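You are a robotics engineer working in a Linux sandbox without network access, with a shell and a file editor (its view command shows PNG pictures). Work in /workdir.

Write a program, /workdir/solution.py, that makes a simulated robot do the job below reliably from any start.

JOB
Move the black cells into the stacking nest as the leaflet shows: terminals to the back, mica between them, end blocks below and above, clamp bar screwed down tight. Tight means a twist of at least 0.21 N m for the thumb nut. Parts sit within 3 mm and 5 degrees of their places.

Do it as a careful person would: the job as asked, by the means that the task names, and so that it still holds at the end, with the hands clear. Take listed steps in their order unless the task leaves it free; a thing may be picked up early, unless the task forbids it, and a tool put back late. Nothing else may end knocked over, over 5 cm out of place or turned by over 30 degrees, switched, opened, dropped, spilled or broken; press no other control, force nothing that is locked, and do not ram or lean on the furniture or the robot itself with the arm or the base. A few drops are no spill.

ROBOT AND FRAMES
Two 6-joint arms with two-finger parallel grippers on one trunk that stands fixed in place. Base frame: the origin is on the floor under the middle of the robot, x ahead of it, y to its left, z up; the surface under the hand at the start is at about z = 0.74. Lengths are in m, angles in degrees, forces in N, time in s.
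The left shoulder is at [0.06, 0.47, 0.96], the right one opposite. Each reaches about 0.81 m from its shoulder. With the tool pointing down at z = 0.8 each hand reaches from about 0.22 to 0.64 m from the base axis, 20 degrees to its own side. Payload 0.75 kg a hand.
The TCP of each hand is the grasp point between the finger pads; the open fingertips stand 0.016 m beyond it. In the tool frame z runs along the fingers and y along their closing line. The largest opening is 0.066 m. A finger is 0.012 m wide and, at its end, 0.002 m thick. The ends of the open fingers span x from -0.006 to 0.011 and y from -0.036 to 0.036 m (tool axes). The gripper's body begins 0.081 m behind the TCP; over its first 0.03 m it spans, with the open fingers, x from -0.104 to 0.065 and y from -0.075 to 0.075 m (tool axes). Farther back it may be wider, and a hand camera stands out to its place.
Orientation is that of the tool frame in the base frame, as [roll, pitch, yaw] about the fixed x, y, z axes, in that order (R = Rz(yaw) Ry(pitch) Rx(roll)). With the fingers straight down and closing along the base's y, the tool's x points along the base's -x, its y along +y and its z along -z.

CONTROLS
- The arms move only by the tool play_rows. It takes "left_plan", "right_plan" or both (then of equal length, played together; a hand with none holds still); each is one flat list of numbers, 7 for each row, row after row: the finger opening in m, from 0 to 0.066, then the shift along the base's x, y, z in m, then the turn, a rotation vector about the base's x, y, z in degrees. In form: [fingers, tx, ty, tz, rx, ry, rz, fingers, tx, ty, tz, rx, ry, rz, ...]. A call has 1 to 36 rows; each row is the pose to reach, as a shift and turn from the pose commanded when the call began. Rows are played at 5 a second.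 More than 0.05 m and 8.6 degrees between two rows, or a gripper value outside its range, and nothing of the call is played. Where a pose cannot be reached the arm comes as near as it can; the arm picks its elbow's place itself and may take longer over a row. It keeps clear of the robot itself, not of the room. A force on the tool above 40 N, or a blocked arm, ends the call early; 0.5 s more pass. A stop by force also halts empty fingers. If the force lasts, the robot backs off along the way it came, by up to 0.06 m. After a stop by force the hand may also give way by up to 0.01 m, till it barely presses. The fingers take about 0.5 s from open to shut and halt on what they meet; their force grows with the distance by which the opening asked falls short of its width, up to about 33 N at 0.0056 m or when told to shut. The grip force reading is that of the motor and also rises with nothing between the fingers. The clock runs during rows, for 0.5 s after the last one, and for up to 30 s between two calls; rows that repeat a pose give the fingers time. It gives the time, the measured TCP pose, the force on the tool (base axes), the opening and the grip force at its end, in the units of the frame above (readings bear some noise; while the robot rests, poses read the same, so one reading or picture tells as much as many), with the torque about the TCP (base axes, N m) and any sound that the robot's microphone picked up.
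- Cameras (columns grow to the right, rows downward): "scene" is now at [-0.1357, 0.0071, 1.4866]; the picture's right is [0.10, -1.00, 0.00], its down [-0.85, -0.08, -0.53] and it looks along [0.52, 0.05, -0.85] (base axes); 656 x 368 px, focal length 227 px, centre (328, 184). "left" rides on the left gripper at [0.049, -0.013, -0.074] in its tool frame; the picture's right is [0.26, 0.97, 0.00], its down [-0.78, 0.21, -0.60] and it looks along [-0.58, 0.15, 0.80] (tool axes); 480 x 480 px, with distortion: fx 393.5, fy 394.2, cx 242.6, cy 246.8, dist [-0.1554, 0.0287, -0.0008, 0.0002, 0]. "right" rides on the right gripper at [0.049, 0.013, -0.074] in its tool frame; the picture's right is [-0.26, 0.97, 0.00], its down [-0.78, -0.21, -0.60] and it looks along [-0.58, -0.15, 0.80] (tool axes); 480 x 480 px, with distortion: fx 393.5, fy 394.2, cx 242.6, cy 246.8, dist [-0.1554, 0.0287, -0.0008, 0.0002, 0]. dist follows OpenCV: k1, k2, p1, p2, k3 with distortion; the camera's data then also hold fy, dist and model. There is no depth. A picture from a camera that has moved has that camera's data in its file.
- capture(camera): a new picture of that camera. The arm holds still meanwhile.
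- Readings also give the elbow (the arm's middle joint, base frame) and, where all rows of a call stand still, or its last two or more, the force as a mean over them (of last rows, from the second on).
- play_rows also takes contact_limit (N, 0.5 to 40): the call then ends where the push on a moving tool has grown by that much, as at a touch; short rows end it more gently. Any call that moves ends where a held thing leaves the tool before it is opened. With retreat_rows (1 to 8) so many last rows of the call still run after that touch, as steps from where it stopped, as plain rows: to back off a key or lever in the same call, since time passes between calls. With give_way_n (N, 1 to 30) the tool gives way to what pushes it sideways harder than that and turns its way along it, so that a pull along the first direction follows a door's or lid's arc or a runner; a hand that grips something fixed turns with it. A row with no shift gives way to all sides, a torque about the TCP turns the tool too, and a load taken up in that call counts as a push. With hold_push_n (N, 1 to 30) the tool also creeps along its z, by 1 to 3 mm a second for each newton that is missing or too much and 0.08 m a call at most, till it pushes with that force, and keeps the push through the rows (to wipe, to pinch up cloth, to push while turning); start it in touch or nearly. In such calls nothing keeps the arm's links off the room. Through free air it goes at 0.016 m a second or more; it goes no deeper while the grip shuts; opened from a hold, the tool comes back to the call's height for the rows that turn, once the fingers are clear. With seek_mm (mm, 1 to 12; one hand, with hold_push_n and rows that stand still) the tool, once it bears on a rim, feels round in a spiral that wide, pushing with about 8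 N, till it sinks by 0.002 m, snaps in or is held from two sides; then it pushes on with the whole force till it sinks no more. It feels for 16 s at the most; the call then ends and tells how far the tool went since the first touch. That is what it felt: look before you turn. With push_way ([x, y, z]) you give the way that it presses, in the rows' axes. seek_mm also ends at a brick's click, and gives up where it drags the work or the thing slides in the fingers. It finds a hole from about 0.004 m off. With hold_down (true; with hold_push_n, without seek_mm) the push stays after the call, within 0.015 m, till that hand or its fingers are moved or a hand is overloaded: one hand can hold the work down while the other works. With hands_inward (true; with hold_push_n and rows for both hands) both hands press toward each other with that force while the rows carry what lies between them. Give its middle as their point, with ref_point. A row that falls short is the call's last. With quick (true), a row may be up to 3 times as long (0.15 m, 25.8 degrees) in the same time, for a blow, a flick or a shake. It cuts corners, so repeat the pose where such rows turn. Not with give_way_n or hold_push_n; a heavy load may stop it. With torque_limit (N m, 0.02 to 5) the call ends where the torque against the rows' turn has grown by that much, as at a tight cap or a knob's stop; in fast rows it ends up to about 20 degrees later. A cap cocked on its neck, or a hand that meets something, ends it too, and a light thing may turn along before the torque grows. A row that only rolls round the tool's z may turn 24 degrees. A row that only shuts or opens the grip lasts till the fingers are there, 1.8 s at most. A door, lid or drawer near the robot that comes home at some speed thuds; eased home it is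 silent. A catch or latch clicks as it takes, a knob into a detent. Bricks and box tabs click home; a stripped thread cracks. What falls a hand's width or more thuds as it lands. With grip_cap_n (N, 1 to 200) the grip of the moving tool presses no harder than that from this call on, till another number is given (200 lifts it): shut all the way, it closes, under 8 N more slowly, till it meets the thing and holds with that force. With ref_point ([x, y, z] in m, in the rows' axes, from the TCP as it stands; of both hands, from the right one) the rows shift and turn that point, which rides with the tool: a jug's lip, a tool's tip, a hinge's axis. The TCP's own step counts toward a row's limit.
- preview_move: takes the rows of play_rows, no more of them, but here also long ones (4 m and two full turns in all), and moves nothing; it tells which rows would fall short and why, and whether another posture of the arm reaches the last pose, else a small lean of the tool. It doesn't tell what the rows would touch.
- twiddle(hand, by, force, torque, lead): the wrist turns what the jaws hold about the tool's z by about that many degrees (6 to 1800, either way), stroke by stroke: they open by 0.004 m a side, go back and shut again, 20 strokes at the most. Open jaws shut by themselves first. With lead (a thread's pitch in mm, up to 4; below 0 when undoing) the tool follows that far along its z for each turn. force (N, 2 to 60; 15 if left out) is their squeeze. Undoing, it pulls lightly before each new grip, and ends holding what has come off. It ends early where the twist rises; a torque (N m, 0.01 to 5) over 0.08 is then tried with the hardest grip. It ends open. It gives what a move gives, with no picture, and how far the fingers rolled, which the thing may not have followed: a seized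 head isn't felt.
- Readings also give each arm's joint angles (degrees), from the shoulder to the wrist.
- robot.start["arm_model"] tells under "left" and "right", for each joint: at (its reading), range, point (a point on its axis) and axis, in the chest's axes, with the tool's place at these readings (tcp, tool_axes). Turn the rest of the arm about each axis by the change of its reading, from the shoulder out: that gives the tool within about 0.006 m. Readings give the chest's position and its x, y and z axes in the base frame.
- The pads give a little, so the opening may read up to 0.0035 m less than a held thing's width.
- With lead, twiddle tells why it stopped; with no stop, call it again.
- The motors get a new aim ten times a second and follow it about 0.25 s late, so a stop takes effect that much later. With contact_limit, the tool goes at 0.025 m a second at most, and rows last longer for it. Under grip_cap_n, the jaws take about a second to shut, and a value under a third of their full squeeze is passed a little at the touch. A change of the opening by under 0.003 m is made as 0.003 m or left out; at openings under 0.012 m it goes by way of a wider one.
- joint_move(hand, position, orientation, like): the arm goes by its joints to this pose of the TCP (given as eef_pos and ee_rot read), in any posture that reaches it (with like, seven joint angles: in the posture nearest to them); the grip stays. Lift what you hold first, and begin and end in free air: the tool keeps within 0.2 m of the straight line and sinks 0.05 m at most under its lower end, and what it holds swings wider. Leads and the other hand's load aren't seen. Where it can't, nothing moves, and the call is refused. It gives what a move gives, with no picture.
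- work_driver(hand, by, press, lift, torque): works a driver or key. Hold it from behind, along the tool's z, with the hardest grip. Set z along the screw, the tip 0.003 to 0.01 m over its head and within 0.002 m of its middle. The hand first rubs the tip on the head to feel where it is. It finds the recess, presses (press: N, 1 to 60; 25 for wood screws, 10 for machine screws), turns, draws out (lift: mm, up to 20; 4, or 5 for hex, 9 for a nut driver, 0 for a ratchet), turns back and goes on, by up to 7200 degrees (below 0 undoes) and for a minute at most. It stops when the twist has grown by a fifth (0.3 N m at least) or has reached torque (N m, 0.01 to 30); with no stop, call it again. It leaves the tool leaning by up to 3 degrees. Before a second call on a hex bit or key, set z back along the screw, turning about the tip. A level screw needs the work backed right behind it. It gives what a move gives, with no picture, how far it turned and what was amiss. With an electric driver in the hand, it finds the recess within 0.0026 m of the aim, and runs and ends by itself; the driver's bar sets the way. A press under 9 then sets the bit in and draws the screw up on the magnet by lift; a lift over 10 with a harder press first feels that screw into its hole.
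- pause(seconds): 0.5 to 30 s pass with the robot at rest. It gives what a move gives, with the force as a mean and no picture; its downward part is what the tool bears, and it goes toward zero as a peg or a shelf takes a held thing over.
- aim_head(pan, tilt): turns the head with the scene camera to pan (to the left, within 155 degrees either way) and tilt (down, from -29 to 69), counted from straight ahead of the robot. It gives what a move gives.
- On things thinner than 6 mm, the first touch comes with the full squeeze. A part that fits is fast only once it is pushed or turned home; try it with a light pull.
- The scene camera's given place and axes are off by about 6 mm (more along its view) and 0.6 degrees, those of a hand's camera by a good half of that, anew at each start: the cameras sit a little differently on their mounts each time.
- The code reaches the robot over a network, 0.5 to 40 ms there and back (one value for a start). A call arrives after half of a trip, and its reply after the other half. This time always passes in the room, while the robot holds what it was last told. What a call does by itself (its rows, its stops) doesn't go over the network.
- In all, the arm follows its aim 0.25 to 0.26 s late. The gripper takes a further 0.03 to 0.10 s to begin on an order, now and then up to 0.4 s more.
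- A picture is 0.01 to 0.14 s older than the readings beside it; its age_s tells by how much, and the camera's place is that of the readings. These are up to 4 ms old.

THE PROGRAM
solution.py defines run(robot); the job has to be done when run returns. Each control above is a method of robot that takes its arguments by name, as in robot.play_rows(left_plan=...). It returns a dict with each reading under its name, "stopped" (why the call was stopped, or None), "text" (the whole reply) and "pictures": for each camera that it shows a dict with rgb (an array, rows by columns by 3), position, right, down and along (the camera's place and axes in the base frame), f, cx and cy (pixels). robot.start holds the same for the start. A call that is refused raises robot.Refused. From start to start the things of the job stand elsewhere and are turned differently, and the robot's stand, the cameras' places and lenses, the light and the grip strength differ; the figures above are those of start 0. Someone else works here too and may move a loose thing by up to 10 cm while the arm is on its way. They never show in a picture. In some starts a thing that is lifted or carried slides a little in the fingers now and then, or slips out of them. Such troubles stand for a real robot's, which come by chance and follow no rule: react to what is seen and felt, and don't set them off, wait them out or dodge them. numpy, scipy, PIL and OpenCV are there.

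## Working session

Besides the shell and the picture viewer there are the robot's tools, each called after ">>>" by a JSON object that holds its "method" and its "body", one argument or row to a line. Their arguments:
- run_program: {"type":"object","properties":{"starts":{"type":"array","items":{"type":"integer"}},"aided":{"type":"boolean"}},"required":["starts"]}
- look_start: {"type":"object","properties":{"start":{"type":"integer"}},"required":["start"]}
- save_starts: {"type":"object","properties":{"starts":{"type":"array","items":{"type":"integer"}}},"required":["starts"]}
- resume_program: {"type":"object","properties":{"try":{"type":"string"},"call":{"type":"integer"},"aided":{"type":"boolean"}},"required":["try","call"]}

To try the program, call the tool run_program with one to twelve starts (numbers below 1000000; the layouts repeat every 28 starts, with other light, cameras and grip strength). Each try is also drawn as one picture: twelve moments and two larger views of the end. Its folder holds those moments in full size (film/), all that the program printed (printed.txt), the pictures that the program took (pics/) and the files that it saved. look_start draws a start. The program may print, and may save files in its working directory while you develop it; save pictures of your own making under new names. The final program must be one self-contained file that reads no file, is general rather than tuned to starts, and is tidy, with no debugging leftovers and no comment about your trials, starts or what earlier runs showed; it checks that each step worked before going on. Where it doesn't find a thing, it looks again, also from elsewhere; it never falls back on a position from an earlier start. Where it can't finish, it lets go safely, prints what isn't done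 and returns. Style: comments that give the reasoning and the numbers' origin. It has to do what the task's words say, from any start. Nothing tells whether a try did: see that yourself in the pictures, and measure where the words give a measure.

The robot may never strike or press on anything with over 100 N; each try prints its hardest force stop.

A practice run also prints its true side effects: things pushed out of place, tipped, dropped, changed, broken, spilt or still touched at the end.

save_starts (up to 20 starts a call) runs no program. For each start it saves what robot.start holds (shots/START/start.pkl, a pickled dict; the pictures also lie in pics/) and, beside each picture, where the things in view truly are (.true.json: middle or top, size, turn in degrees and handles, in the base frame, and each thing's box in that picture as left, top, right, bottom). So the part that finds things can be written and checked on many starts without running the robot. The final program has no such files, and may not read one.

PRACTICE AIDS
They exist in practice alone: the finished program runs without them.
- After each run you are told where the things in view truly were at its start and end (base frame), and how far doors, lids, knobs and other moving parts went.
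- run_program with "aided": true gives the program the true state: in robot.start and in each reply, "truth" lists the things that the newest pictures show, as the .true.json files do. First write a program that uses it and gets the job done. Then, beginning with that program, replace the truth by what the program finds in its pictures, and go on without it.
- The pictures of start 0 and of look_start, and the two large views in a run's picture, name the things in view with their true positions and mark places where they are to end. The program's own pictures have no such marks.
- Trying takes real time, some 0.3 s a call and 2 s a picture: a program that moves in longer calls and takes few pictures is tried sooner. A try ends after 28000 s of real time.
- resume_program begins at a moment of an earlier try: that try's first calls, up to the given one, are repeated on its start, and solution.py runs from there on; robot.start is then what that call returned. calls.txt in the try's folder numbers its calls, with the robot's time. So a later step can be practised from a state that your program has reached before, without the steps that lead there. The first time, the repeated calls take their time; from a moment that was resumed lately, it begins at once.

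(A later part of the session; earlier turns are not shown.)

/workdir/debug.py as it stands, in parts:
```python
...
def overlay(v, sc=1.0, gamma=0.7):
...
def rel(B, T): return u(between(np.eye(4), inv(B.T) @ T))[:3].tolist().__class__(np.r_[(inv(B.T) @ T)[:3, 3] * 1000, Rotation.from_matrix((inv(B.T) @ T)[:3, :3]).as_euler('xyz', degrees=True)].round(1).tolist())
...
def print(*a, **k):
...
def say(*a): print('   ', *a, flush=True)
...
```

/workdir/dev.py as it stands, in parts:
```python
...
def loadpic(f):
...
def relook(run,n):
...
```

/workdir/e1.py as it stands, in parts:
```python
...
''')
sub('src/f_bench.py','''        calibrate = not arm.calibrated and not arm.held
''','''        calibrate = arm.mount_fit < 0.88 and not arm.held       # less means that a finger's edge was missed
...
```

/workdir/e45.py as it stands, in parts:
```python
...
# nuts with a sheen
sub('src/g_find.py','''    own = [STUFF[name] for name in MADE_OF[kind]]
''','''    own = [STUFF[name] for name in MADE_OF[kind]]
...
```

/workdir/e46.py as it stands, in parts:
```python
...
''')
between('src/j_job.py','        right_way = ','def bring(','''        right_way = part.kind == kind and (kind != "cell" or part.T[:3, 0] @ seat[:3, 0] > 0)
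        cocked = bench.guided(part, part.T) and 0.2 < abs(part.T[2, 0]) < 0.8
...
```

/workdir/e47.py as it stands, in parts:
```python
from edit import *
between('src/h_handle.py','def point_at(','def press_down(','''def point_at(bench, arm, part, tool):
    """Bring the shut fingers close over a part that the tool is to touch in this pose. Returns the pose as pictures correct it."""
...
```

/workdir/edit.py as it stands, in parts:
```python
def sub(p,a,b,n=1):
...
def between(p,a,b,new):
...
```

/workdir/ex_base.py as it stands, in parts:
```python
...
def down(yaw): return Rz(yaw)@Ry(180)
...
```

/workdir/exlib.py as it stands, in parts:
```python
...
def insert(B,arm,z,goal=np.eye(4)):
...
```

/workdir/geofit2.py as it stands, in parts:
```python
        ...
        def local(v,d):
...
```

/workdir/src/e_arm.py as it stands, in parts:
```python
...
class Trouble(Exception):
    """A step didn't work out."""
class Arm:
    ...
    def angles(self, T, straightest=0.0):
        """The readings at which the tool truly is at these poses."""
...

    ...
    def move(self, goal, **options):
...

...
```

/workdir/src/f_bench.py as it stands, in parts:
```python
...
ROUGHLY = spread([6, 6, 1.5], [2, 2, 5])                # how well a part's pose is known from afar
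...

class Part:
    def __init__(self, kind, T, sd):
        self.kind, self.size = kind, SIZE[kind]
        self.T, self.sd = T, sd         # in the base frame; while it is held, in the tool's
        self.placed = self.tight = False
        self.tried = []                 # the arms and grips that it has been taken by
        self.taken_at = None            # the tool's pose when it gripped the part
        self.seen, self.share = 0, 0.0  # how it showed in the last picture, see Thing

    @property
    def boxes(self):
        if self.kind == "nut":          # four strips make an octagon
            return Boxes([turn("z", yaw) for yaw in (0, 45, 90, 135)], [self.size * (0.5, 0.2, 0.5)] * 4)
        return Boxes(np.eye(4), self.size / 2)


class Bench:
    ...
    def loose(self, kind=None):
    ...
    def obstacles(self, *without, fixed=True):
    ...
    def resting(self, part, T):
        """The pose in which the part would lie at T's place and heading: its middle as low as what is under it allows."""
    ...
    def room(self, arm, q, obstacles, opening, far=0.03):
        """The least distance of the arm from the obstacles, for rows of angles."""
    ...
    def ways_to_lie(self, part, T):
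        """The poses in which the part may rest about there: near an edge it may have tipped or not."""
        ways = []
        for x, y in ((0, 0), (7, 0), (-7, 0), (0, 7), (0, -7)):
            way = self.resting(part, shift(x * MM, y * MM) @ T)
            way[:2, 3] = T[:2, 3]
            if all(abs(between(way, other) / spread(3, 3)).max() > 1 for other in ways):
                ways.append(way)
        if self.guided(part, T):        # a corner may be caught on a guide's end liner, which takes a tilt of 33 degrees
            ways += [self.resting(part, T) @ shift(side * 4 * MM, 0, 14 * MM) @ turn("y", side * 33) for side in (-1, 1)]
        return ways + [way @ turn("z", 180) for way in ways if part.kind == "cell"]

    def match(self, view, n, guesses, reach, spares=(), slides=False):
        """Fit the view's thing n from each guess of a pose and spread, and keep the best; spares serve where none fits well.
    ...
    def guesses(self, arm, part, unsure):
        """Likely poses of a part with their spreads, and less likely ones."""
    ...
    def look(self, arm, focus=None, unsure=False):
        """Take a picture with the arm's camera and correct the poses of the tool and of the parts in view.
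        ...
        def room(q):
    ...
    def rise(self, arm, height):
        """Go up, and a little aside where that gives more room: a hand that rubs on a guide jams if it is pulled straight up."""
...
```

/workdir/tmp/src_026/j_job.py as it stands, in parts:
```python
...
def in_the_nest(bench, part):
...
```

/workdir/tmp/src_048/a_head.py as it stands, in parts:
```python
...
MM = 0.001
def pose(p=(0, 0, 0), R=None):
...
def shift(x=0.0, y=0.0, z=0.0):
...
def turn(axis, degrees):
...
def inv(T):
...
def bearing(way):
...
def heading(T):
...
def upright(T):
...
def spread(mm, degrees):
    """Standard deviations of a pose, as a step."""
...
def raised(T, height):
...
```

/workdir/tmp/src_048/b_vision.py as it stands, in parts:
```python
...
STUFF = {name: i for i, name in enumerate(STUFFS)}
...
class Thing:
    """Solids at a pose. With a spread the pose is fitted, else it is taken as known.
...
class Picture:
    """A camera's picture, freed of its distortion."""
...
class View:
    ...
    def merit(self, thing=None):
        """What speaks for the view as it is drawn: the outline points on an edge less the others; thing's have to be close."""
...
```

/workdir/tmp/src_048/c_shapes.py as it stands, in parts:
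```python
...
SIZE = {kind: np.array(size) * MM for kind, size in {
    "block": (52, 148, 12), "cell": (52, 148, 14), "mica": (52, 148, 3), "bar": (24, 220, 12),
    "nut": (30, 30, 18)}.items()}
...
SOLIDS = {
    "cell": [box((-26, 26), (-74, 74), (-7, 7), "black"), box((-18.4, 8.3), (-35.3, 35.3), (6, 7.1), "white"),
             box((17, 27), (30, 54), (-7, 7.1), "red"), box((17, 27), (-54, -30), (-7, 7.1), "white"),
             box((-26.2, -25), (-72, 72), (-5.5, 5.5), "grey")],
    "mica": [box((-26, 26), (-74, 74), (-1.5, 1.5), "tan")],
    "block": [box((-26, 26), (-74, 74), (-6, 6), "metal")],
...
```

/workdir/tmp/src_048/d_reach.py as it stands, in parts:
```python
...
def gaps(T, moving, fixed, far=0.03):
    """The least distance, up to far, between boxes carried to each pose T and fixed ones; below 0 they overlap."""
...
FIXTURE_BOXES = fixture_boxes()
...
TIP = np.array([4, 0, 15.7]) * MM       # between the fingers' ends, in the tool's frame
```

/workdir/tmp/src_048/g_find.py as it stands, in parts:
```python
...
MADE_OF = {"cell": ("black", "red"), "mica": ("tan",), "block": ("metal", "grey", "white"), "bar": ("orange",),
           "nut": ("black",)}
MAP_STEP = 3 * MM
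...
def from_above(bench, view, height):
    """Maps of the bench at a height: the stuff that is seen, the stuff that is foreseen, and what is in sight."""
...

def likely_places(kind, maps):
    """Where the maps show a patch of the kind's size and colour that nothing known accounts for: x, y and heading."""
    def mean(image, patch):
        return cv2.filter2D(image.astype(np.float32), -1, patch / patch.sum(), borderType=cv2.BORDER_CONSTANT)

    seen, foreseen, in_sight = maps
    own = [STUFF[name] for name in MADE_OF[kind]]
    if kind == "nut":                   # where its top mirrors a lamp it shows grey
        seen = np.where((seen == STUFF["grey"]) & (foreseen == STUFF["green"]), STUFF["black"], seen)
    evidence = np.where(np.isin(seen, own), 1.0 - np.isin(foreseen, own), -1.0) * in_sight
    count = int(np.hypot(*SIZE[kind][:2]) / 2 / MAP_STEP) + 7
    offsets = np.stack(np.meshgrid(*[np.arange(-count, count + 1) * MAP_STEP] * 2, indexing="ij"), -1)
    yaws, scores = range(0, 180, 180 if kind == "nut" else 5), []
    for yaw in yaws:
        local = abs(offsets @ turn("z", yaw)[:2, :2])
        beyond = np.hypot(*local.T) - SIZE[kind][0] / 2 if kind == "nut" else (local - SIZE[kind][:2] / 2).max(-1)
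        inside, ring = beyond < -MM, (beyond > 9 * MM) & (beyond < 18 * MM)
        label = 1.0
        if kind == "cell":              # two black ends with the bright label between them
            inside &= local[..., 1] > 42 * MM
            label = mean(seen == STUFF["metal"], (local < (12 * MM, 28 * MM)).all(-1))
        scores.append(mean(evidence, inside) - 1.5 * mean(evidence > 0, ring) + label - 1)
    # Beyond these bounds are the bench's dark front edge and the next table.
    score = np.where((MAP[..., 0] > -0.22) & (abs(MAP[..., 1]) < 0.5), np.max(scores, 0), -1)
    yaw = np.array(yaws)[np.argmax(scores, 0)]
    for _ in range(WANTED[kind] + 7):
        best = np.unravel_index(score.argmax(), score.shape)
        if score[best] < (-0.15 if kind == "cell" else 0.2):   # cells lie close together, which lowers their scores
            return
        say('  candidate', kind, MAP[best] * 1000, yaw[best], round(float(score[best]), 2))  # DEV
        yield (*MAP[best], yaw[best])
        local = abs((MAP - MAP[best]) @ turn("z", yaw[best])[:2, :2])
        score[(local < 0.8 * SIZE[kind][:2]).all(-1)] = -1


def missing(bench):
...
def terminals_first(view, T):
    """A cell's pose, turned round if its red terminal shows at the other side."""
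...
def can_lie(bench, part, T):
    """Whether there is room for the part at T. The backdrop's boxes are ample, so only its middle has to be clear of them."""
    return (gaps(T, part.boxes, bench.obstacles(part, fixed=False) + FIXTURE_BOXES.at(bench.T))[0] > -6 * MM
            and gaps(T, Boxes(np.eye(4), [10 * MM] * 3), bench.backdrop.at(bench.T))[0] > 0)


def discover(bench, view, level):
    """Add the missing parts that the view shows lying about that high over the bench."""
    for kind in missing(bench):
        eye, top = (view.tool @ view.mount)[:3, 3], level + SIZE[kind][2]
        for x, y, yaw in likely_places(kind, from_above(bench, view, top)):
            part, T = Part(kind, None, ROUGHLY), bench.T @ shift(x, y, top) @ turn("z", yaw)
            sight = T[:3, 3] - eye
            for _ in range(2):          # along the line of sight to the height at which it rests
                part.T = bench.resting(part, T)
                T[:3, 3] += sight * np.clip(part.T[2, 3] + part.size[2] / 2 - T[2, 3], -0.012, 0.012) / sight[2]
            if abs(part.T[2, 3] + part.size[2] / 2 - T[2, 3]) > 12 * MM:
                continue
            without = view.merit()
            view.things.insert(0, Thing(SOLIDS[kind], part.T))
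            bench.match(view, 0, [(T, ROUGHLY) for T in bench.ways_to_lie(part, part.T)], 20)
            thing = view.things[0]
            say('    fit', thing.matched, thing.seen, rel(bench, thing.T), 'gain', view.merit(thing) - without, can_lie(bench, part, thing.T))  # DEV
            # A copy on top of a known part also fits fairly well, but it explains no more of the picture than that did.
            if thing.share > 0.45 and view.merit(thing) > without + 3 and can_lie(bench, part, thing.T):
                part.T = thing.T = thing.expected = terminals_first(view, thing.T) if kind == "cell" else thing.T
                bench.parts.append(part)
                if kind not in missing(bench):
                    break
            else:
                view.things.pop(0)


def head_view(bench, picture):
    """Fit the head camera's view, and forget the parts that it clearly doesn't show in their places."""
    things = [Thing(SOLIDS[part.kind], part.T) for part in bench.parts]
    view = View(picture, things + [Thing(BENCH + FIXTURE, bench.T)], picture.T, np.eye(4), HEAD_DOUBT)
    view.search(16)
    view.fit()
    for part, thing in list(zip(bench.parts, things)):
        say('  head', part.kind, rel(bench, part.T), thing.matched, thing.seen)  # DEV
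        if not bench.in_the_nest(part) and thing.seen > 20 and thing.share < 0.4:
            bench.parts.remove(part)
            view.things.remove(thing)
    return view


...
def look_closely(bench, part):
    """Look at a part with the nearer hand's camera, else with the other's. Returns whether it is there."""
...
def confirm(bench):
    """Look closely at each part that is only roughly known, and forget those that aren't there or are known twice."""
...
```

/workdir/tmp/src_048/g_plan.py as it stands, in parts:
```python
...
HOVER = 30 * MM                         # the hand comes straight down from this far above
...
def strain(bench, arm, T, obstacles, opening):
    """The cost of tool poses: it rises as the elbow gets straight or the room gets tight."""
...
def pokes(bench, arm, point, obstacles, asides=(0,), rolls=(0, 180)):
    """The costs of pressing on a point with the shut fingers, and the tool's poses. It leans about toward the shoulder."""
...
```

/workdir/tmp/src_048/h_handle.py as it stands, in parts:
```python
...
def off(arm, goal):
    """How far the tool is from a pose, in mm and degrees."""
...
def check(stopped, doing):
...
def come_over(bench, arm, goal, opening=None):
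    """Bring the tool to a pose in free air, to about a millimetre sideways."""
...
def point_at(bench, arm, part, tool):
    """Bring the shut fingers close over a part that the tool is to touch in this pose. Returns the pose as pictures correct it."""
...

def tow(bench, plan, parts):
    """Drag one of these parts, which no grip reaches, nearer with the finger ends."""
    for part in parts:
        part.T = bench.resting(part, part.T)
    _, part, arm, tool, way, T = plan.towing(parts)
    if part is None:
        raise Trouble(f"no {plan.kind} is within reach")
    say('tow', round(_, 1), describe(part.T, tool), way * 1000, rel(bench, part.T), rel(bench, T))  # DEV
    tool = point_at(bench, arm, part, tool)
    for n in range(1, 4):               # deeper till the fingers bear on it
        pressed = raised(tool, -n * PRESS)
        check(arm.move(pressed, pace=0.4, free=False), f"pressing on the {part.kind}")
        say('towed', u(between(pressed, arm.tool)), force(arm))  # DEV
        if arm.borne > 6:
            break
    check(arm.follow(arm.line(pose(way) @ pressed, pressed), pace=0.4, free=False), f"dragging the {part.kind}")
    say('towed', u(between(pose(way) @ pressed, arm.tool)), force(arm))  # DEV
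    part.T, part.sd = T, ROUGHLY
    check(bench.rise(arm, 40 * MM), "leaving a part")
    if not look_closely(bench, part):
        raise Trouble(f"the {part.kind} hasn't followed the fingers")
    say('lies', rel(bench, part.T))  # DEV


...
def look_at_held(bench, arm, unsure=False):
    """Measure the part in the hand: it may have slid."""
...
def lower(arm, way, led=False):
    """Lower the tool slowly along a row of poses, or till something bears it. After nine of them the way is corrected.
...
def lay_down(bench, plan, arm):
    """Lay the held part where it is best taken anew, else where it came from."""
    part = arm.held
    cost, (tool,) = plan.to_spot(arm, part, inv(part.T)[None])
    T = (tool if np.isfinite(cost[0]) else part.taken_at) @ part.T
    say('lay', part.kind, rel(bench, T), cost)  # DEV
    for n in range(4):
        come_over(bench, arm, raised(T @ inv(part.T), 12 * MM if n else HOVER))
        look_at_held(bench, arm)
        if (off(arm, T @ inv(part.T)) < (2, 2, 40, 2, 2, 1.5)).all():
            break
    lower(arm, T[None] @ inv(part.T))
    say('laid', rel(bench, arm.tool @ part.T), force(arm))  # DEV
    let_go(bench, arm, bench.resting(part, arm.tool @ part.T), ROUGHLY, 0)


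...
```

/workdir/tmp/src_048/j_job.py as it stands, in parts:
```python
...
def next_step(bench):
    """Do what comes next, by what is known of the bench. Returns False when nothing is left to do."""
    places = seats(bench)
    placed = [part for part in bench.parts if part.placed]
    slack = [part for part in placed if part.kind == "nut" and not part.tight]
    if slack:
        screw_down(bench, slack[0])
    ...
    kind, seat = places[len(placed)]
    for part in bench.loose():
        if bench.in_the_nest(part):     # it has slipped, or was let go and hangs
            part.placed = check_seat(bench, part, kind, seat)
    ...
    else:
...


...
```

```bash
cd /workdir; cp -r src tmp/src_pre_edge; cat > e2.py <<'E'
from edit import *
sub('src/g_find.py','''def likely_places(kind, maps):
    """Where the maps show a patch of the kind's size and colour that nothing known accounts for: x, y and heading."""
''','''def likely_places(kind, maps, on_edge=False):
    """Where the maps show a patch of the kind's size and colour that nothing known accounts for: x, y and heading.

    on_edge: the part stands on its long edge, and its bright side is on top."""
''')
sub('src/g_find.py','''    own = [STUFF[name] for name in MADE_OF[kind]]
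''','''    own = [STUFF[name] for name in MADE_OF["block" if on_edge else kind] if not (on_edge and name == "grey")]
    size, labelled = SIZE[kind][[2 * on_edge, 1]], kind == "cell" and not on_edge
''')
sub('src/g_find.py','''    count = int(np.hypot(*SIZE[kind][:2]) / 2 / MAP_STEP) + 7''','''    count = int(np.hypot(*size) / 2 / MAP_STEP) + 7''')
sub('src/g_find.py','''np.hypot(*local.T) - SIZE[kind][0] / 2 if kind == "nut" else (local - SIZE[kind][:2] / 2).max(-1)''','''np.hypot(*local.T) - size[0] / 2 if kind == "nut" else (local - size / 2).max(-1)''')
sub('src/g_find.py','''        if kind == "cell":              # two black''','''        if labelled:                    # two black''')
sub('src/g_find.py','''        if score[best] < (-0.15 if kind == "cell" else 0.2):   # cells lie close together, which lowers their scores''','''        if score[best] < (-0.15 if kind == "cell" else 0.2):   # a cell's label, or the next cell, lowers its score''')
sub('src/g_find.py','''(local < 0.8 * SIZE[kind][:2])''','''(local < 0.8 * size)''')
between('src/g_find.py','def discover(bench','def head_view(','''def admit(bench, view, part, guesses):
    """Fit a new part into the view from these guesses of its pose and spread, and add it to the bench if it is there."""
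    without = view.merit()
    view.things.insert(0, Thing(SOLIDS[part.kind], guesses[0][0]))
    bench.match(view, 0, guesses, 20)
    thing = view.things[0]
    say('    fit', thing.matched, thing.seen, rel(bench, thing.T), 'gain', view.merit(thing) - without, can_lie(bench, part, thing.T))  # DEV
    # A copy on top of a known part also fits fairly well, but it explains no more of the picture than that did.
    if thing.share > 0.45 and view.merit(thing) > without + 3 and can_lie(bench, part, thing.T):
        part.T = thing.T = thing.expected = terminals_first(view, thing.T) if part.kind == "cell" and not stands(thing.T) else thing.T
        bench.parts.append(part)
    else:
        view.things.pop(0)


def discover(bench, view, level):
    """Add the missing parts that the view shows lying about that high over the bench."""
    for kind in missing(bench):
        eye, top = (view.tool @ view.mount)[:3, 3], level + SIZE[kind][2]
        for x, y, yaw in likely_places(kind, from_above(bench, view, top)):
            part, T = Part(kind, None, ROUGHLY), bench.T @ shift(x, y, top) @ turn("z", yaw)
            sight = T[:3, 3] - eye
            for _ in range(2):          # along the line of sight to the height at which it rests
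                part.T = bench.resting(part, T)
                T[:3, 3] += sight * np.clip(part.T[2, 3] + part.size[2] / 2 - T[2, 3], -0.012, 0.012) / sight[2]
            if abs(part.T[2, 3] + part.size[2] / 2 - T[2, 3]) < 12 * MM:
                admit(bench, view, part, [(way, ROUGHLY) for way in bench.ways_to_lie(part, part.T)])
            if kind not in missing(bench):
                break


def discover_on_edge(bench, view):
    """Add a missing cell or block that has fallen on its long edge and stands there."""
    for kind in sorted({"cell", "block"} & set(missing(bench))):
        width = SIZE[kind][0]
        for x, y, yaw in likely_places(kind, from_above(bench, view, 10 * MM + width), on_edge=True):
            T = bench.T @ shift(x, y, 10 * MM + width / 2) @ turn("z", yaw)
            admit(bench, view, Part(kind, None, ROUGHLY), [(way, spread(6, 6)) for way in ways_to_stand(T @ turn("y", 90))])
            if kind not in missing(bench):
                break


''')
sub('src/f_bench.py','''class Part:
''','''def stands(T):
    """Whether a part at this pose stands on its long edge."""
    return abs(T[2, 0]) > 0.85


def ways_to_stand(T):
    """This pose and those that fill the same room: a cell's label and terminals may be at either side."""
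    return [T, T @ turn("x", 180), T @ turn("y", 180), T @ turn("z", 180)]


class Part:
''')
sub('src/f_bench.py','''        ways = []
        for x, y in ((0, 0), (7, 0)''','''        if stands(T):
            return ways_to_stand(T)
        ways = []
        for x, y in ((0, 0), (7, 0)''')
E
python3 e2.py; cat > t35.py <<'E'
exec(open('dev.py').read())
VERBOSE=False
run='048_start208'; d=glob.glob(f'/workdir/runs/{run}*')[0]
ims=[]
for n in (116,123,124,117):
    B,v=relook(run,n); k=len(B.parts); t=time.time(); print(missing(B))
    discover_on_edge(B,v); print(n,'added',[(p.kind,rel(B,p.T)) for p in B.parts[k:]],round(time.time()-t,1))
    cv2.imwrite(f'tmp/c{n}.png',overlay(v))
sc=sorted(glob.glob(d+'/pics/*scene.png'),key=lambda p:int(os.path.basename(p).split('_')[0]))
for f in sc[2:4]:
    B,v=relook(run,123); v=head_view(B,Picture(loadpic(f))); k=len(B.parts)
    discover_on_edge(B,v); print(f,'added',[(p.kind,rel(B,p.T)) for p in B.parts[k:]])
    cv2.imwrite('tmp/ch.png',overlay(v,3)[400:800,300:1000])
E
python3 t35.py | grep -v "  head "; python3 mont.py tmp/m1.png 3 1 0 tmp/c116.png tmp/c123.png tmp/c124.png tmp/c117.png tmp/ch.png
```

```text
  look0 c395 left fix 506/577 d=[-0.7 -0.1  0.  -0.  -0.2  0. ] | 25/29 d=[-0.7 -0.  -0.1 -0.3 -0.1  0.3]
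['cell']
      candidate cell [ 59. 225.] 0 0.69
        fit 7 32 [60.9, 225.4, 38.1, 6.0, 89.4, 3.1] gain -97 False
      candidate cell [-157.  216.] 5 0.59
        fit 35 85 [-162.3, 215.8, 31.5, 48.9, 85.9, 50.1] gain -52 True
      candidate cell [146. 150.] 10 0.58
        fit 2 33 [146.1, 154.4, 35.8, -99.5, 88.3, -89.8] gain -37 True
      candidate cell [-97. 141.] 0 0.52
        fit 23 64 [-96.5, 141.0, 36.3, 136.8, 89.7, 136.4] gain -61 False
      candidate cell [152.  51.] 0 0.47
        fit 18 44 [154.0, 55.6, 34.5, -44.7, 87.9, -38.5] gain -37 True
      candidate cell [191. 231.] 100 0.36
        fit 13 28 [193.6, 223.5, 39.6, 160.4, 84.3, -100.5] gain -19 True
      candidate cell [164. 123.] 170 0.35
        fit 5 38 [166.1, 123.2, 39.1, 114.7, 89.4, 104.4] gain -31 True
      candidate cell [-166.  189.] 0 0.31
        fit 36 64 [-165.1, 187.9, 36.1, 169.9, 89.5, 170.4] gain -48 True
      candidate cell [-19. 201.] 155 0.28
        fit 92 99 [-21.4, 203.5, 38.1, -63.1, 88.0, 94.8] gain 106 False
      candidate cell [161. 171.] 170 0.28
        fit 1 35 [160.8, 164.8, 35.8, 98.9, 87.5, 88.5] gain -33 True
      candidate cell [-127.  201.] 145 0.28
        fit 5 62 [-128.1, 205.3, 34.1, -53.5, 87.5, -85.5] gain -85 False
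      candidate cell [140. 117.] 10 0.27
        fit 2 38 [141.1, 117.3, 37.2, 79.5, 88.6, 88.4] gain -42 True
      candidate cell [-43.  -6.] 0 0.26
        fit 1 5 [-42.9, -6.6, 36.4, 90.7, 89.8, 90.7] gain -1 False
116 added [] 5.1
  look1 c410 left fix 382/409 d=[-0.4  0.3 -0.2 -0.1 -0.2 -0. ]
['cell']
      candidate cell [-145.  360.] 0 0.65
        fit 134 171 [-150.7, 361.3, 36.1, -4.3, 84.7, -3.7] gain -47 True
      candidate cell [-148.  240.] 0 0.6
        fit 62 147 [-148.5, 235.4, 36.5, -20.2, -84.8, -159.5] gain -68 True
      candidate cell [212. 159.] 80 0.59
        fit 20 68 [212.1, 157.8, 36.9, -3.0, 85.5, 75.0] gain -28 False
      candidate cell [ 68. 231.] 0 0.56
        fit 14 31 [66.7, 226.7, 34.7, -17.2, -89.5, -161.9] gain -100 False
      candidate cell [251. 186.] 15 0.48
        fit 7 41 [249.0, 186.5, 32.8, -39.9, 89.7, -25.8] gain -30 False
      candidate cell [-73. 240.] 0 0.41
        fit 21 39 [-81.4, 240.6, 32.3, 2.0, 85.5, 2.3] gain -41 False
      candidate cell [-133.  252.] 20 0.4
        fit 25 217 [-135.6, 250.7, 33.5, 58.5, 87.4, 74.8] gain -75 True
      candidate cell [ 56. 225.] 170 0.37
        fit 9 22 [54.2, 216.8, 34.8, 106.1, 87.8, 95.3] gain -45 False
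      candidate cell [200. 240.] 105 0.34
        fit 15 36 [199.2, 244.9, 33.8, 42.1, 86.7, -38.2] gain -11 True
      candidate cell [200. 228.] 85 0.3
        fit 31 61 [200.2, 227.7, 36.3, 122.0, 89.6, -153.0] gain -5 False
      candidate cell [215. 171.] 100 0.29
        fit 3 20 [214.8, 172.8, 35.1, -131.8, 88.9, 150.0] gain -15 False
      candidate cell [-112.  366.] 30 0.28
        fit 10 88 [-111.6, 368.0, 35.4, 73.7, 88.6, 101.8] gain -100 False
      candidate cell [158. 180.] 25 0.26
        fit 2 27 [158.3, 180.1, 36.3, 71.6, 89.6, 96.2] gain -29 True
123 added [] 3.5
  look2 c412 left fix 619/683 d=[ 0.9 -0.4 -0.7  0.2  0.1 -0. ]
['cell']
      candidate cell [-82.  -9.] 0 0.83
        fit 61 115 [-77.6, -8.6, 36.5, 168.4, -88.4, -168.5] gain -27 True
      candidate cell [176. -12.] 10 0.58
        fit 1 29 [176.5, -11.1, 36.0, -128.0, 89.7, -117.3] gain -35 True
      candidate cell [230.  30.] 90 0.44
        fit 6 26 [231.5, 35.4, 36.7, 12.0, 87.9, 92.3] gain -7 False
      candidate cell [-22. 204.] 160 0.41
        fit 118 118 [-20.9, 204.4, 36.3, -42.8, 89.2, 115.1] gain 124 False
      candidate cell [-28.  27.] 0 0.34
        fit 53 77 [-22.6, 21.2, 38.0, -146.9, 81.7, 35.4] gain 17 False
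      candidate cell [218. -21.] 145 0.29
        fit 9 49 [218.1, -27.3, 37.5, 53.2, 89.2, 15.0] gain -34 True
      candidate cell [ 86. 210.] 110 0.28
        fit 0 39 [86.0, 210.0, 36.0, 110.0, -90.0, 0.0] gain -43 True
      candidate cell [194.  42.] 75 0.28
        fit 8 22 [194.0, 41.5, 36.0, -179.6, -86.7, -107.1] gain -10 True
      candidate cell [ 89. 192.] 90 0.26
        fit 0 27 [89.0, 192.0, 36.0, -25.9, 90.0, 64.1] gain -36 True
      candidate cell [185.   3.] 25 0.24
        fit 7 23 [184.9, 1.0, 35.8, -80.9, 89.6, -53.9] gain -24 True
      candidate cell [ 86. 222.] 125 0.22
        fit 0 30 [85.6, 222.6, 35.9, -162.5, 89.7, -38.4] gain -30 True
      candidate cell [ 77. 231.] 140 0.2
        fit 0 26 [76.7, 231.3, 35.9, -171.0, 89.7, 149.1] gain -31 False
      candidate cell [ 32. 246.] 0 0.19
        fit 2 6 [30.5, 246.0, 35.1, 156.8, 89.4, 156.5] gain -22 False
124 added [] 6.4
  look3 c397 left fix 578/681 d=[-0.  -0.4 -0.7  0.1 -0.   0. ] | 25/30 d=[-0.5 -0.4  0.  -0.2  0.1  0.3]
['cell']
      candidate cell [-94.  27.] 0 0.97
        fit 34 66 [-94.2, 27.4, 35.8, -35.8, 89.8, -35.8] gain -48 True
      candidate cell [152. 117.] 10 0.58
        fit 0 28 [152.0, 117.0, 36.0, -10.0, 90.0, 0.0] gain -38 True
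      candidate cell [-157.  207.] 5 0.49
        fit 40 92 [-160.3, 208.2, 34.5, 10.1, 87.2, 9.2] gain -70 True
      candidate cell [-34. 318.] 75 0.46
        fit 1 20 [-33.3, 320.5, 37.5, -3.3, 89.0, 71.8] gain -47 False
      candidate cell [191. 111.] 150 0.38
        fit 4 22 [192.8, 109.1, 38.8, 86.8, 87.8, 55.4] gain -37 True
      candidate cell [-94. 147.] 0 0.36
        fit 20 72 [-94.2, 148.3, 35.4, -7.5, 89.8, -7.4] gain -64 False
      candidate cell [-79. 342.] 65 0.3
        fit 0 33 [-79.0, 342.0, 36.0, -4.3, 90.0, 60.7] gain -49 True
      candidate cell [200. 165.] 80 0.29
        fit 2 20 [200.4, 164.9, 36.4, -80.8, 89.6, 179.2] gain -31 False
      candidate cell [ 59. 207.] 0 0.29
        fit 5 16 [61.2, 208.9, 37.8, -56.2, 88.8, -54.6] gain -46 True
      candidate cell [ -7. 324.] 90 0.29
        fit 9 26 [-6.3, 317.0, 33.3, -11.5, 86.8, 80.8] gain -35 False
      candidate cell [140. 120.] 10 0.28
        fit 3 20 [140.9, 120.1, 37.0, 78.4, 88.7, 87.4] gain -38 True
      candidate cell [-40.  39.] 0 0.28
        fit 9 42 [-38.3, 33.4, 39.2, 98.2, 86.3, 99.9] gain -64 False
      candidate cell [ 44. 213.] 15 0.27
        fit 3 19 [43.5, 212.6, 35.6, -95.9, 87.9, -78.7] gain -46 False
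117 added [] 5.8
  look4 c410 left fix 382/409 d=[-0.4  0.3 -0.2 -0.1 -0.2 -0. ]
      candidate cell [   5. -366.] 0 0.64
        fit 38 68 [3.1, -366.4, 33.9, -2.6, -84.1, -177.5] gain -49 True
      candidate cell [-19. 207.] 155 0.48
        fit 51 60 [-20.7, 206.2, 34.5, -18.3, 88.2, 139.1] gain 43 False
      candidate cell [-103.  -93.] 0 0.48
        fit 24 50 [-103.2, -90.8, 35.8, -66.9, 89.7, -66.7] gain -34 True
      candidate cell [293. 246.] 110 0.46
        fit 6 14 [292.5, 246.9, 35.9, -171.5, 89.3, 115.9] gain -2 False
      candidate cell [ 278. -174.] 95 0.46
        fit 8 24 [277.3, -175.5, 35.2, -67.1, 88.3, 27.9] gain -8 False
      candidate cell [-31. -15.] 0 0.41
        fit 0 24 [-31.2, -15.0, 35.9, -30.1, 89.9, -30.1] gain 1 False
      candidate cell [-43. -18.] 0 0.39
        fit 8 30 [-42.7, -18.5, 36.1, 144.9, 89.8, 144.8] gain -8 False
      candidate cell [-19.   3.] 160 0.37
        fit 2 10 [-18.7, 3.7, 36.3, -90.9, 89.3, -111.0] gain -5 False
      candidate cell [ 356. -486.] 0 0.35
        fit 1 9 [356.2, -485.9, 36.3, -121.1, -89.8, -59.1] gain -7 False
      candidate cell [ 356. -111.] 0 0.35
        fit 0 11 [356.0, -111.0, 36.0, 180.0, -90.0, 0.0] gain -11 False
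      candidate cell [155. 129.] 5 0.33
        fit 20 40 [153.6, 128.7, 34.4, -66.9, 87.9, -60.2] gain -23 True
      candidate cell [ 203. -480.] 175 0.32
        fit 20 36 [202.5, -480.0, 35.4, -67.7, 89.3, -72.1] gain 4 True
/workdir/runs/048_start208/pics/435_scene.png added [('cell', [202.5, -480.0, 35.4, -67.7, 89.3, -72.1])]
  look5 c410 left fix 382/409 d=[-0.4  0.3 -0.2 -0.1 -0.2 -0. ]
      candidate cell [   5. -366.] 0 0.66
        fit 36 64 [2.8, -367.6, 33.9, 0.0, -84.9, -179.1] gain -45 True
      candidate cell [-43. -18.] 0 0.47
        fit 8 30 [-42.4, -17.8, 36.6, 151.7, 89.6, 151.4] gain -3 False
      candidate cell [293. 246.] 110 0.46
        fit 6 14 [292.4, 247.1, 35.9, -171.1, 89.2, 116.1] gain -2 False
      candidate cell [ 278. -174.] 95 0.45
        fit 7 21 [277.4, -175.4, 35.3, -64.8, 88.5, 30.1] gain -8 False
      candidate cell [-19. 207.] 155 0.44
        fit 53 61 [-20.9, 206.1, 34.3, -13.7, 88.0, 143.7] gain 47 False
      candidate cell [-19.   3.] 160 0.4
        fit 3 12 [-18.3, 3.5, 36.7, -102.4, 89.0, -122.0] gain 0 False
      candidate cell [-31.   3.] 0 0.38
        fit 2 16 [-31.0, 2.6, 35.9, -80.2, -89.9, -99.8] gain 9 False
      candidate cell [ 356. -486.] 0 0.35
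        fit 1 9 [356.2, -485.9, 36.3, -121.4, -89.7, -58.8] gain -7 False
      candidate cell [ 356. -111.] 0 0.35
        fit 0 11 [356.0, -111.0, 36.0, 180.0, -90.0, 0.0] gain -11 False
      candidate cell [155. 126.] 5 0.34
        fit 20 40 [153.8, 125.8, 34.6, -69.7, 88.0, -63.0] gain -17 True
      candidate cell [ 203. -480.] 175 0.32
        fit 20 36 [202.5, -480.0, 35.5, -70.4, 89.2, -74.8] gain 4 True
/workdir/runs/048_start208/pics/448_scene.png added [('cell', [202.5, -480.0, 35.5, -70.4, 89.2, -74.8])]/workdir/src/g_find.py:145: UserWarning: Gimbal lock detected. Setting third angle to zero since it is not possible to uniquely determine all angles.
  admit(bench, view, Part(kind, None, ROUGHLY), [(way, spread(6, 6)) for way in ways_to_stand(T @ turn("y", 90))])
```

View /workdir/tmp/m1.png

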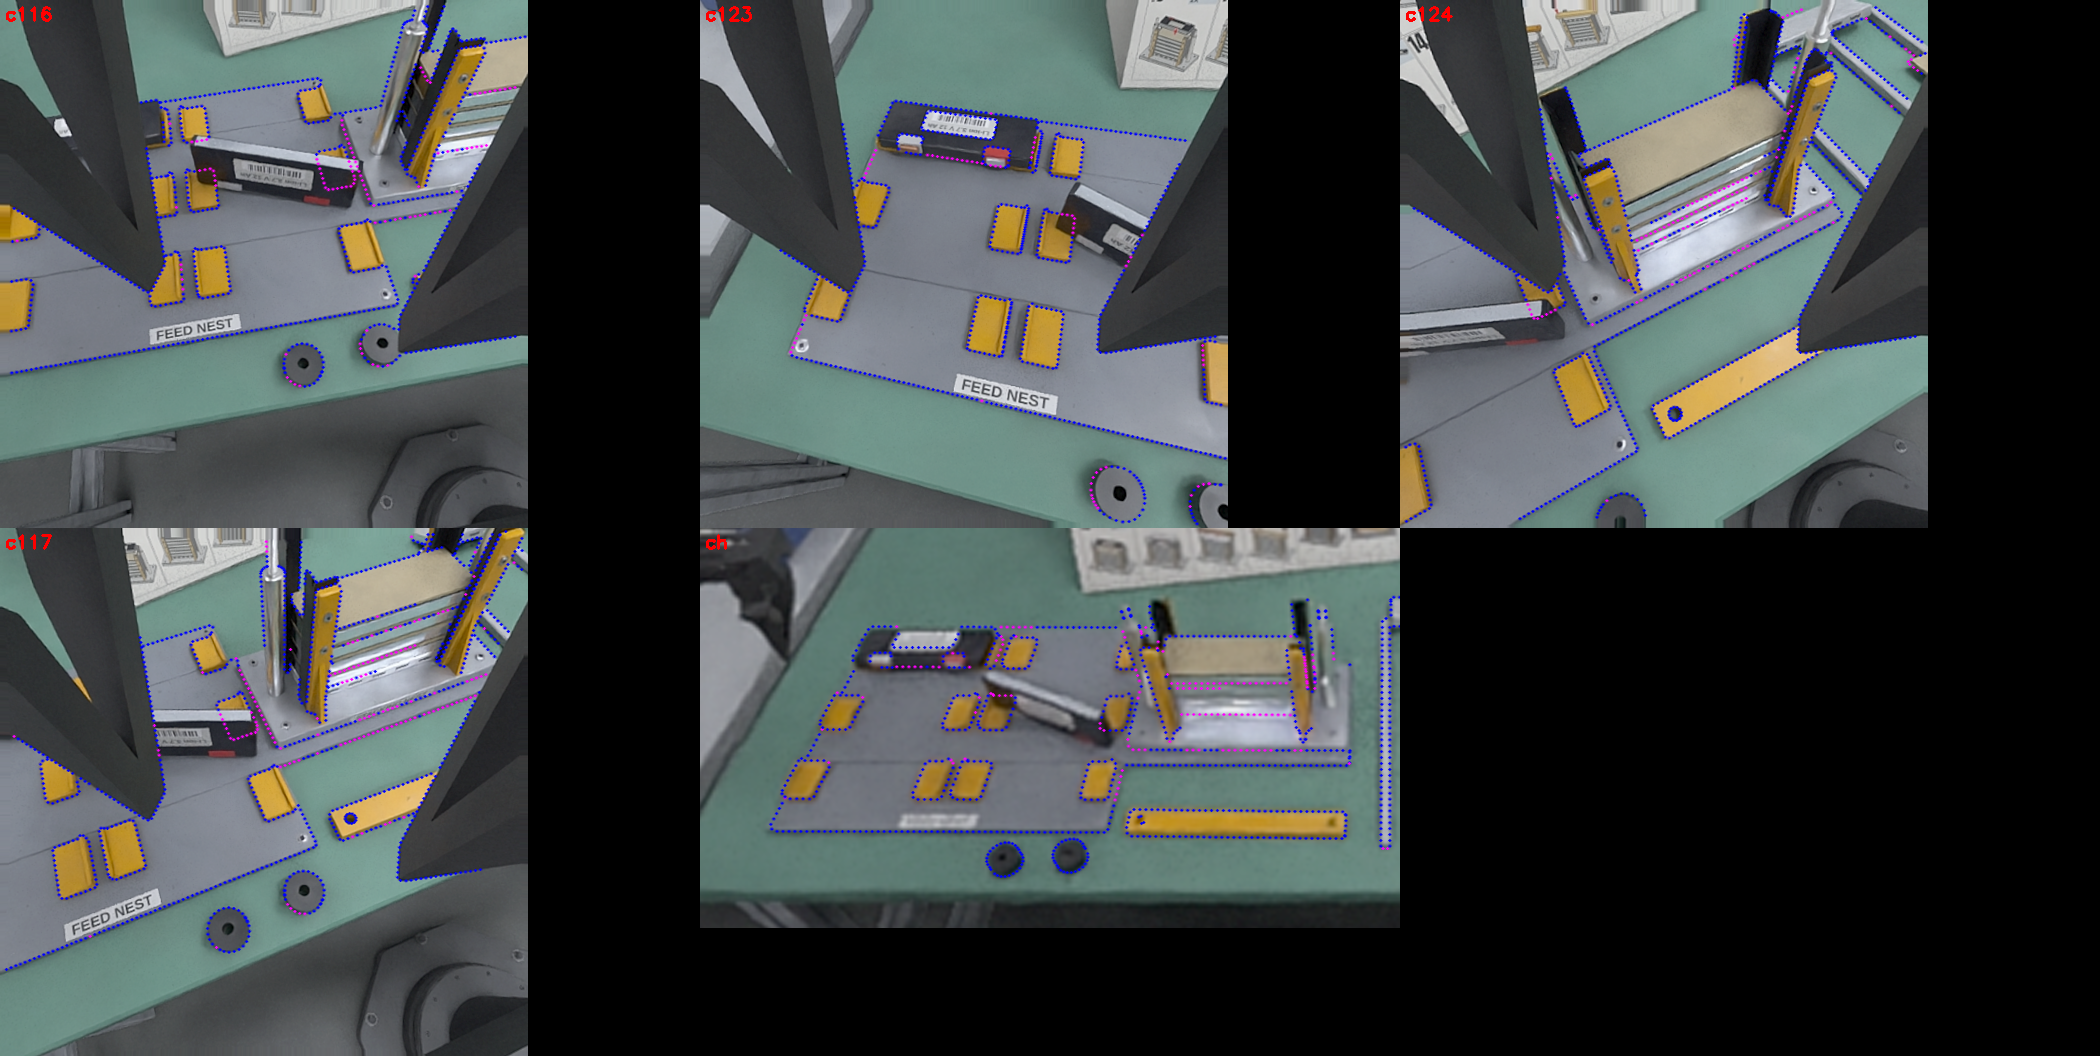

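```bash
cd /workdir; cat > e3.py <<'E'
from edit import *
sub('src/g_find.py','''    own = [STUFF[name] for name in MADE_OF["block" if on_edge else kind] if not (on_edge and name == "grey")]
''','''    own = [STUFF[name] for name in (["metal"] if on_edge else MADE_OF[kind])]
''')
sub('src/g_find.py','''    on_edge: the part stands on its long edge, and its bright side is on top."""''','''    on_edge: it is a cell that stands on its long edge, with its bright side on top."""''')
sub('src/g_find.py','''    return (gaps(T, part.boxes, bench.obstacles(part, fixed=False) + FIXTURE_BOXES''','''    T = raised(T, 12 * MM * stands(T))  # on edge it fits between the ledges of a pocket, which count as one box
    return (gaps(T, part.boxes, bench.obstacles(part, fixed=False) + FIXTURE_BOXES''')
sub('src/g_find.py','''def admit(bench, view, part, guesses):
    """Fit a new part into the view from these guesses of its pose and spread, and add it to the bench if it is there."""
''','''def admit(bench, view, part, guesses, gain=3):
    """Fit a new part into the view from these guesses of its pose and spread, and add it to the bench if it is there.

    A copy on top of a known part also fits fairly well, so the view's merit has to gain by it."""
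''')
sub('src/g_find.py','''    # A copy on top of a known part also fits fairly well, but it explains no more of the picture than that did.
    if thing.share > 0.45 and view.merit(thing) > without + 3 and''','''    if thing.share > 0.45 and view.merit(thing) > without + gain and''')
between('src/g_find.py','def discover_on_edge(','def head_view(','''def discover_on_edge(bench, view):
    """Add a missing cell that has fallen on its long edge. Many things have such a bright edge, so it has to fit clearly."""
    if "cell" in missing(bench):
        foot, width = 10 * MM, SIZE["cell"][0]
        for x, y, yaw in likely_places("cell", from_above(bench, view, foot + width), on_edge=True):
            T = bench.T @ shift(x, y, foot + width / 2) @ turn("z", yaw) @ turn("y", 90)
            admit(bench, view, Part("cell", None, ROUGHLY), [(way, spread(6, 6)) for way in ways_to_stand(T)], gain=25)
            if "cell" not in missing(bench):
                return


''')
sub('src/g_find.py','''                discover(bench, view, level)
            debug_view''','''                discover(bench, view, level)
            if anew:
                discover_on_edge(bench, view)
            debug_view''')
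sub('src/g_find.py','''            discover(bench, view, level)
        confirm(bench)
    bench.searches''','''            discover(bench, view, level)
        if view and anew:
            discover_on_edge(bench, view)
        confirm(bench)
    bench.searches''')
sub('src/h_handle.py','''def tow(bench, plan, parts):''','''def push_over(bench, part):
    """Tip a cell that stands on its long edge on to its back, with the shut fingers against its label."""
    way = -upright(part.T @ turn("y", -90))[:3, 0]
    point, travel = part.T[:3, 3] - 22 * MM * way + (0, 0, 14 * MM), 45 * MM * way     # that tilts it by over 30 degrees
    choices = []
    for arm in bench.arms:
        costs, tools = pokes(bench, arm, point, bench.obstacles(), range(-45, 46, 15), range(0, 360, 30))
        costs += tools[:, 2, 2] + strain(bench, arm, pose(travel) @ tools, bench.obstacles(part), 0.0)
        choices.append((costs.min(), arm, tools[costs.argmin()]))
    cost, arm, tool = min(choices, key=lambda choice: choice[0])
    say('push', cost, arm.name, way, rel(bench, tool), rel(bench, part.T), arm.angles(tool))  # DEV
    if cost == np.inf:
        raise Trouble("a cell stands on its edge out of reach")
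    tool = point_at(bench, arm, part, tool)
    check(arm.move(tool, pace=0.4), "reaching for a cell")
    check(arm.move(pose(travel) @ tool, pace=0.4, free=False), "tipping a cell")
    fallen = pose(part.T[:3, 3] + 33 * MM * way) @ turn("z", bearing(part.T[:3, 1]) - 90)
    part.T, part.sd = bench.resting(part, fallen), ROUGHLY
    check(bench.rise(arm, 40 * MM), "leaving a part")
    if not look_closely(bench, part):
        raise Trouble("the cell hasn't fallen on its back")
    say('lies', rel(bench, part.T))  # DEV


def tow(bench, plan, parts):''')
sub('src/j_job.py','''    for part in bench.loose():
        if bench.in_the_nest(part): ''','''    for part in bench.loose("cell"):
        if stands(part.T):
            push_over(bench, part)
            return True
    for part in bench.loose():
        if bench.in_the_nest(part): ''')
sub('src/h_handle.py','''    T = (tool if np.isfinite(cost[0]) else part.taken_at) @ part.T
    say('lay', part.kind, rel(bench, T), cost)  # DEV
    for n in range(4):
        come_over(bench, arm, raised(T @ inv(part.T), 12 * MM if n else HOVER))
        look_at_held(bench, arm)
        if (off(arm, T @ inv(part.T)) < (2, 2, 40, 2, 2, 1.5)).all():
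            break
    lower(arm, T[None] @ inv(part.T))
''','''    tool = tool if np.isfinite(cost[0]) else part.taken_at
    T = tool @ part.T
    say('lay', part.kind, rel(bench, T), cost)  # DEV
    for n in range(4):
        come_over(bench, arm, raised(tool, 12 * MM if n else HOVER))
        look_at_held(bench, arm)
        # The hand makes up for a slip where it has the room; else the part turns back in the fingers as it touches down.
        if bench.room(arm, arm.angles(T @ inv(part.T)), bench.obstacles(part), arm.opening)[0] > -3 * MM:
            tool = T @ inv(part.T)
        if (off(arm, tool) < (2, 2, 40, 2, 2, 1.5)).all():
            break
    lower(arm, tool[None])
''')
E
python3 e3.py; grep -n "def upright" -A8 src/a_head.py; grep -n "def heading" -A5 src/a_head.py; sed -n 60,140p src/c_shapes.py
```

```text
69:def upright(T):
70-    return pose(T[:3, 3]) @ turn("z", heading(T))
71-
72-
73-def wrap(degrees, period=360.0):
74-    return (degrees + period / 2) % period - period / 2
75-
76-
77-def spread(mm, degrees):
65:def heading(T):
66-    return bearing(T[:, 0])
67-
68-
69-def upright(T):
70-    return pose(T[:3, 3]) @ turn("z", heading(T))
            for s in (-1, 1) for points, outline in ((end + middle, True), (middle + root, False))]
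```

```bash
cd /workdir; cat > e4.py <<'E'
from edit import *
sub('src/h_handle.py','''    way = -upright(part.T @ turn("y", -90))[:3, 0]
''','''    way = -turn("z", bearing(part.T[:3, 2]))[:3, 0]
''')
sub('src/f_bench.py','return abs(T[2, 0]) > 0.85','return abs(T[2, 0]) > 0.95')
E
python3 e4.py; cat > t35.py <<'E'
exec(open('dev.py').read())
import warnings; warnings.simplefilter('ignore')
run='048_start208'; d=glob.glob(f'/workdir/runs/{run}*')[0]
for n in (116,123,124,117):
    B,v=relook(run,n); k=len(B.parts); t=time.time()
    discover_on_edge(B,v); print('>>',n,'added',[(p.kind,rel(B,p.T)) for p in B.parts[k:]],round(time.time()-t,1))
sc=sorted(glob.glob(d+'/pics/*scene.png'),key=lambda p:int(os.path.basename(p).split('_')[0]))
for f in sc[2:5]:
    B,v=relook(run,123); v=head_view(B,Picture(loadpic(f))); k=len(B.parts)
    discover_on_edge(B,v); print('>>',f,'added',[(p.kind,rel(B,p.T)) for p in B.parts[k:]])
part=B.parts[-1]
# a close look at it, from the head camera's estimate
for n in (116,124,117,123):
    B2,v=relook(run,n); p=Part('cell',part.T.copy(),ROUGHLY); B2.parts.append(p)
    v=B2.look(B2.arms[0],p,True); print('>> close',n,p.share,p.seen,rel(B2,p.T),p.T[:3,2].round(2).tolist(),gaps(p.T, p.boxes, B2.obstacles(p, fixed=False))[0])
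    if n==116: cv2.imwrite('tmp/c0.png',overlay(v)); keep=B2,p
B,p=keep
def point_at(bench,arm,part,tool): return tool
def look_closely(b,p): return True
Arm.move=lambda s,g,**k: print('>> move',rel(B,g@shift(*TIP)))
Bench.rise=lambda s,a,h: None
_say=say
def say(*a): print('>>',*a)
push_over(B,p)
E
python3 t35.py | grep ">>"
```

```text
>> 116 added [('cell', [-21.4, 203.5, 38.1, -63.1, 88.0, 94.8])] 3.8
>> 123 added [] 3.5
>> 124 added [('cell', [-20.9, 204.4, 36.3, -42.8, 89.2, 115.1])] 2.2
>> 117 added [] 5.8
>> /workdir/runs/048_start208/pics/435_scene.png added [('cell', [-20.7, 206.2, 34.5, -18.3, 88.2, 139.1])]
>> /workdir/runs/048_start208/pics/448_scene.png added [('cell', [-20.9, 206.1, 34.3, -13.7, 88.0, 143.7])]
>> /workdir/runs/048_start208/pics/560_scene.png added [('cell', [-23.4, 204.9, 35.4, -22.1, 88.2, 135.3])]
>> close 116 0.8640776699029126 98 [-20.3, 203.2, 36.6, -53.5, 88.0, 104.5] [-0.93, 0.38, 0.02] 0.03
>> close 124 0.9572649572649573 112 [-20.5, 204.5, 35.4, -33.6, 89.2, 124.2] [-0.93, 0.38, 0.01] 0.03
>> close 117 0.9012345679012346 76 [-19.6, 203.7, 35.4, -31.3, 89.3, 126.2] [-0.92, 0.38, 0.01] 0.03
>> close 123 0.8148148148148148 49 [-20.1, 202.9, 35.7, -53.1, 88.5, 104.2] [-0.92, 0.39, 0.02] 0.03
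>> push -0.9843931368892664 left [ 0.9 -0.4 -0. ] [-46.5, 214.8, 65.4, 180.0, -10.0, -30.0] [-20.3, 203.2, 36.6, -53.5, 88.0, 104.5] [[ -13.5   30.1  107.8   -7.    32.4 -155.1]]
>> move [-40.7, 211.4, 50.6, 180.0, -10.0, -30.0]
>> move [1.0, 194.5, 50.6, 180.0, -10.0, -30.0]
>> lies [10.3, 190.8, 26.0, 1.3, 3.2, 157.9]
```

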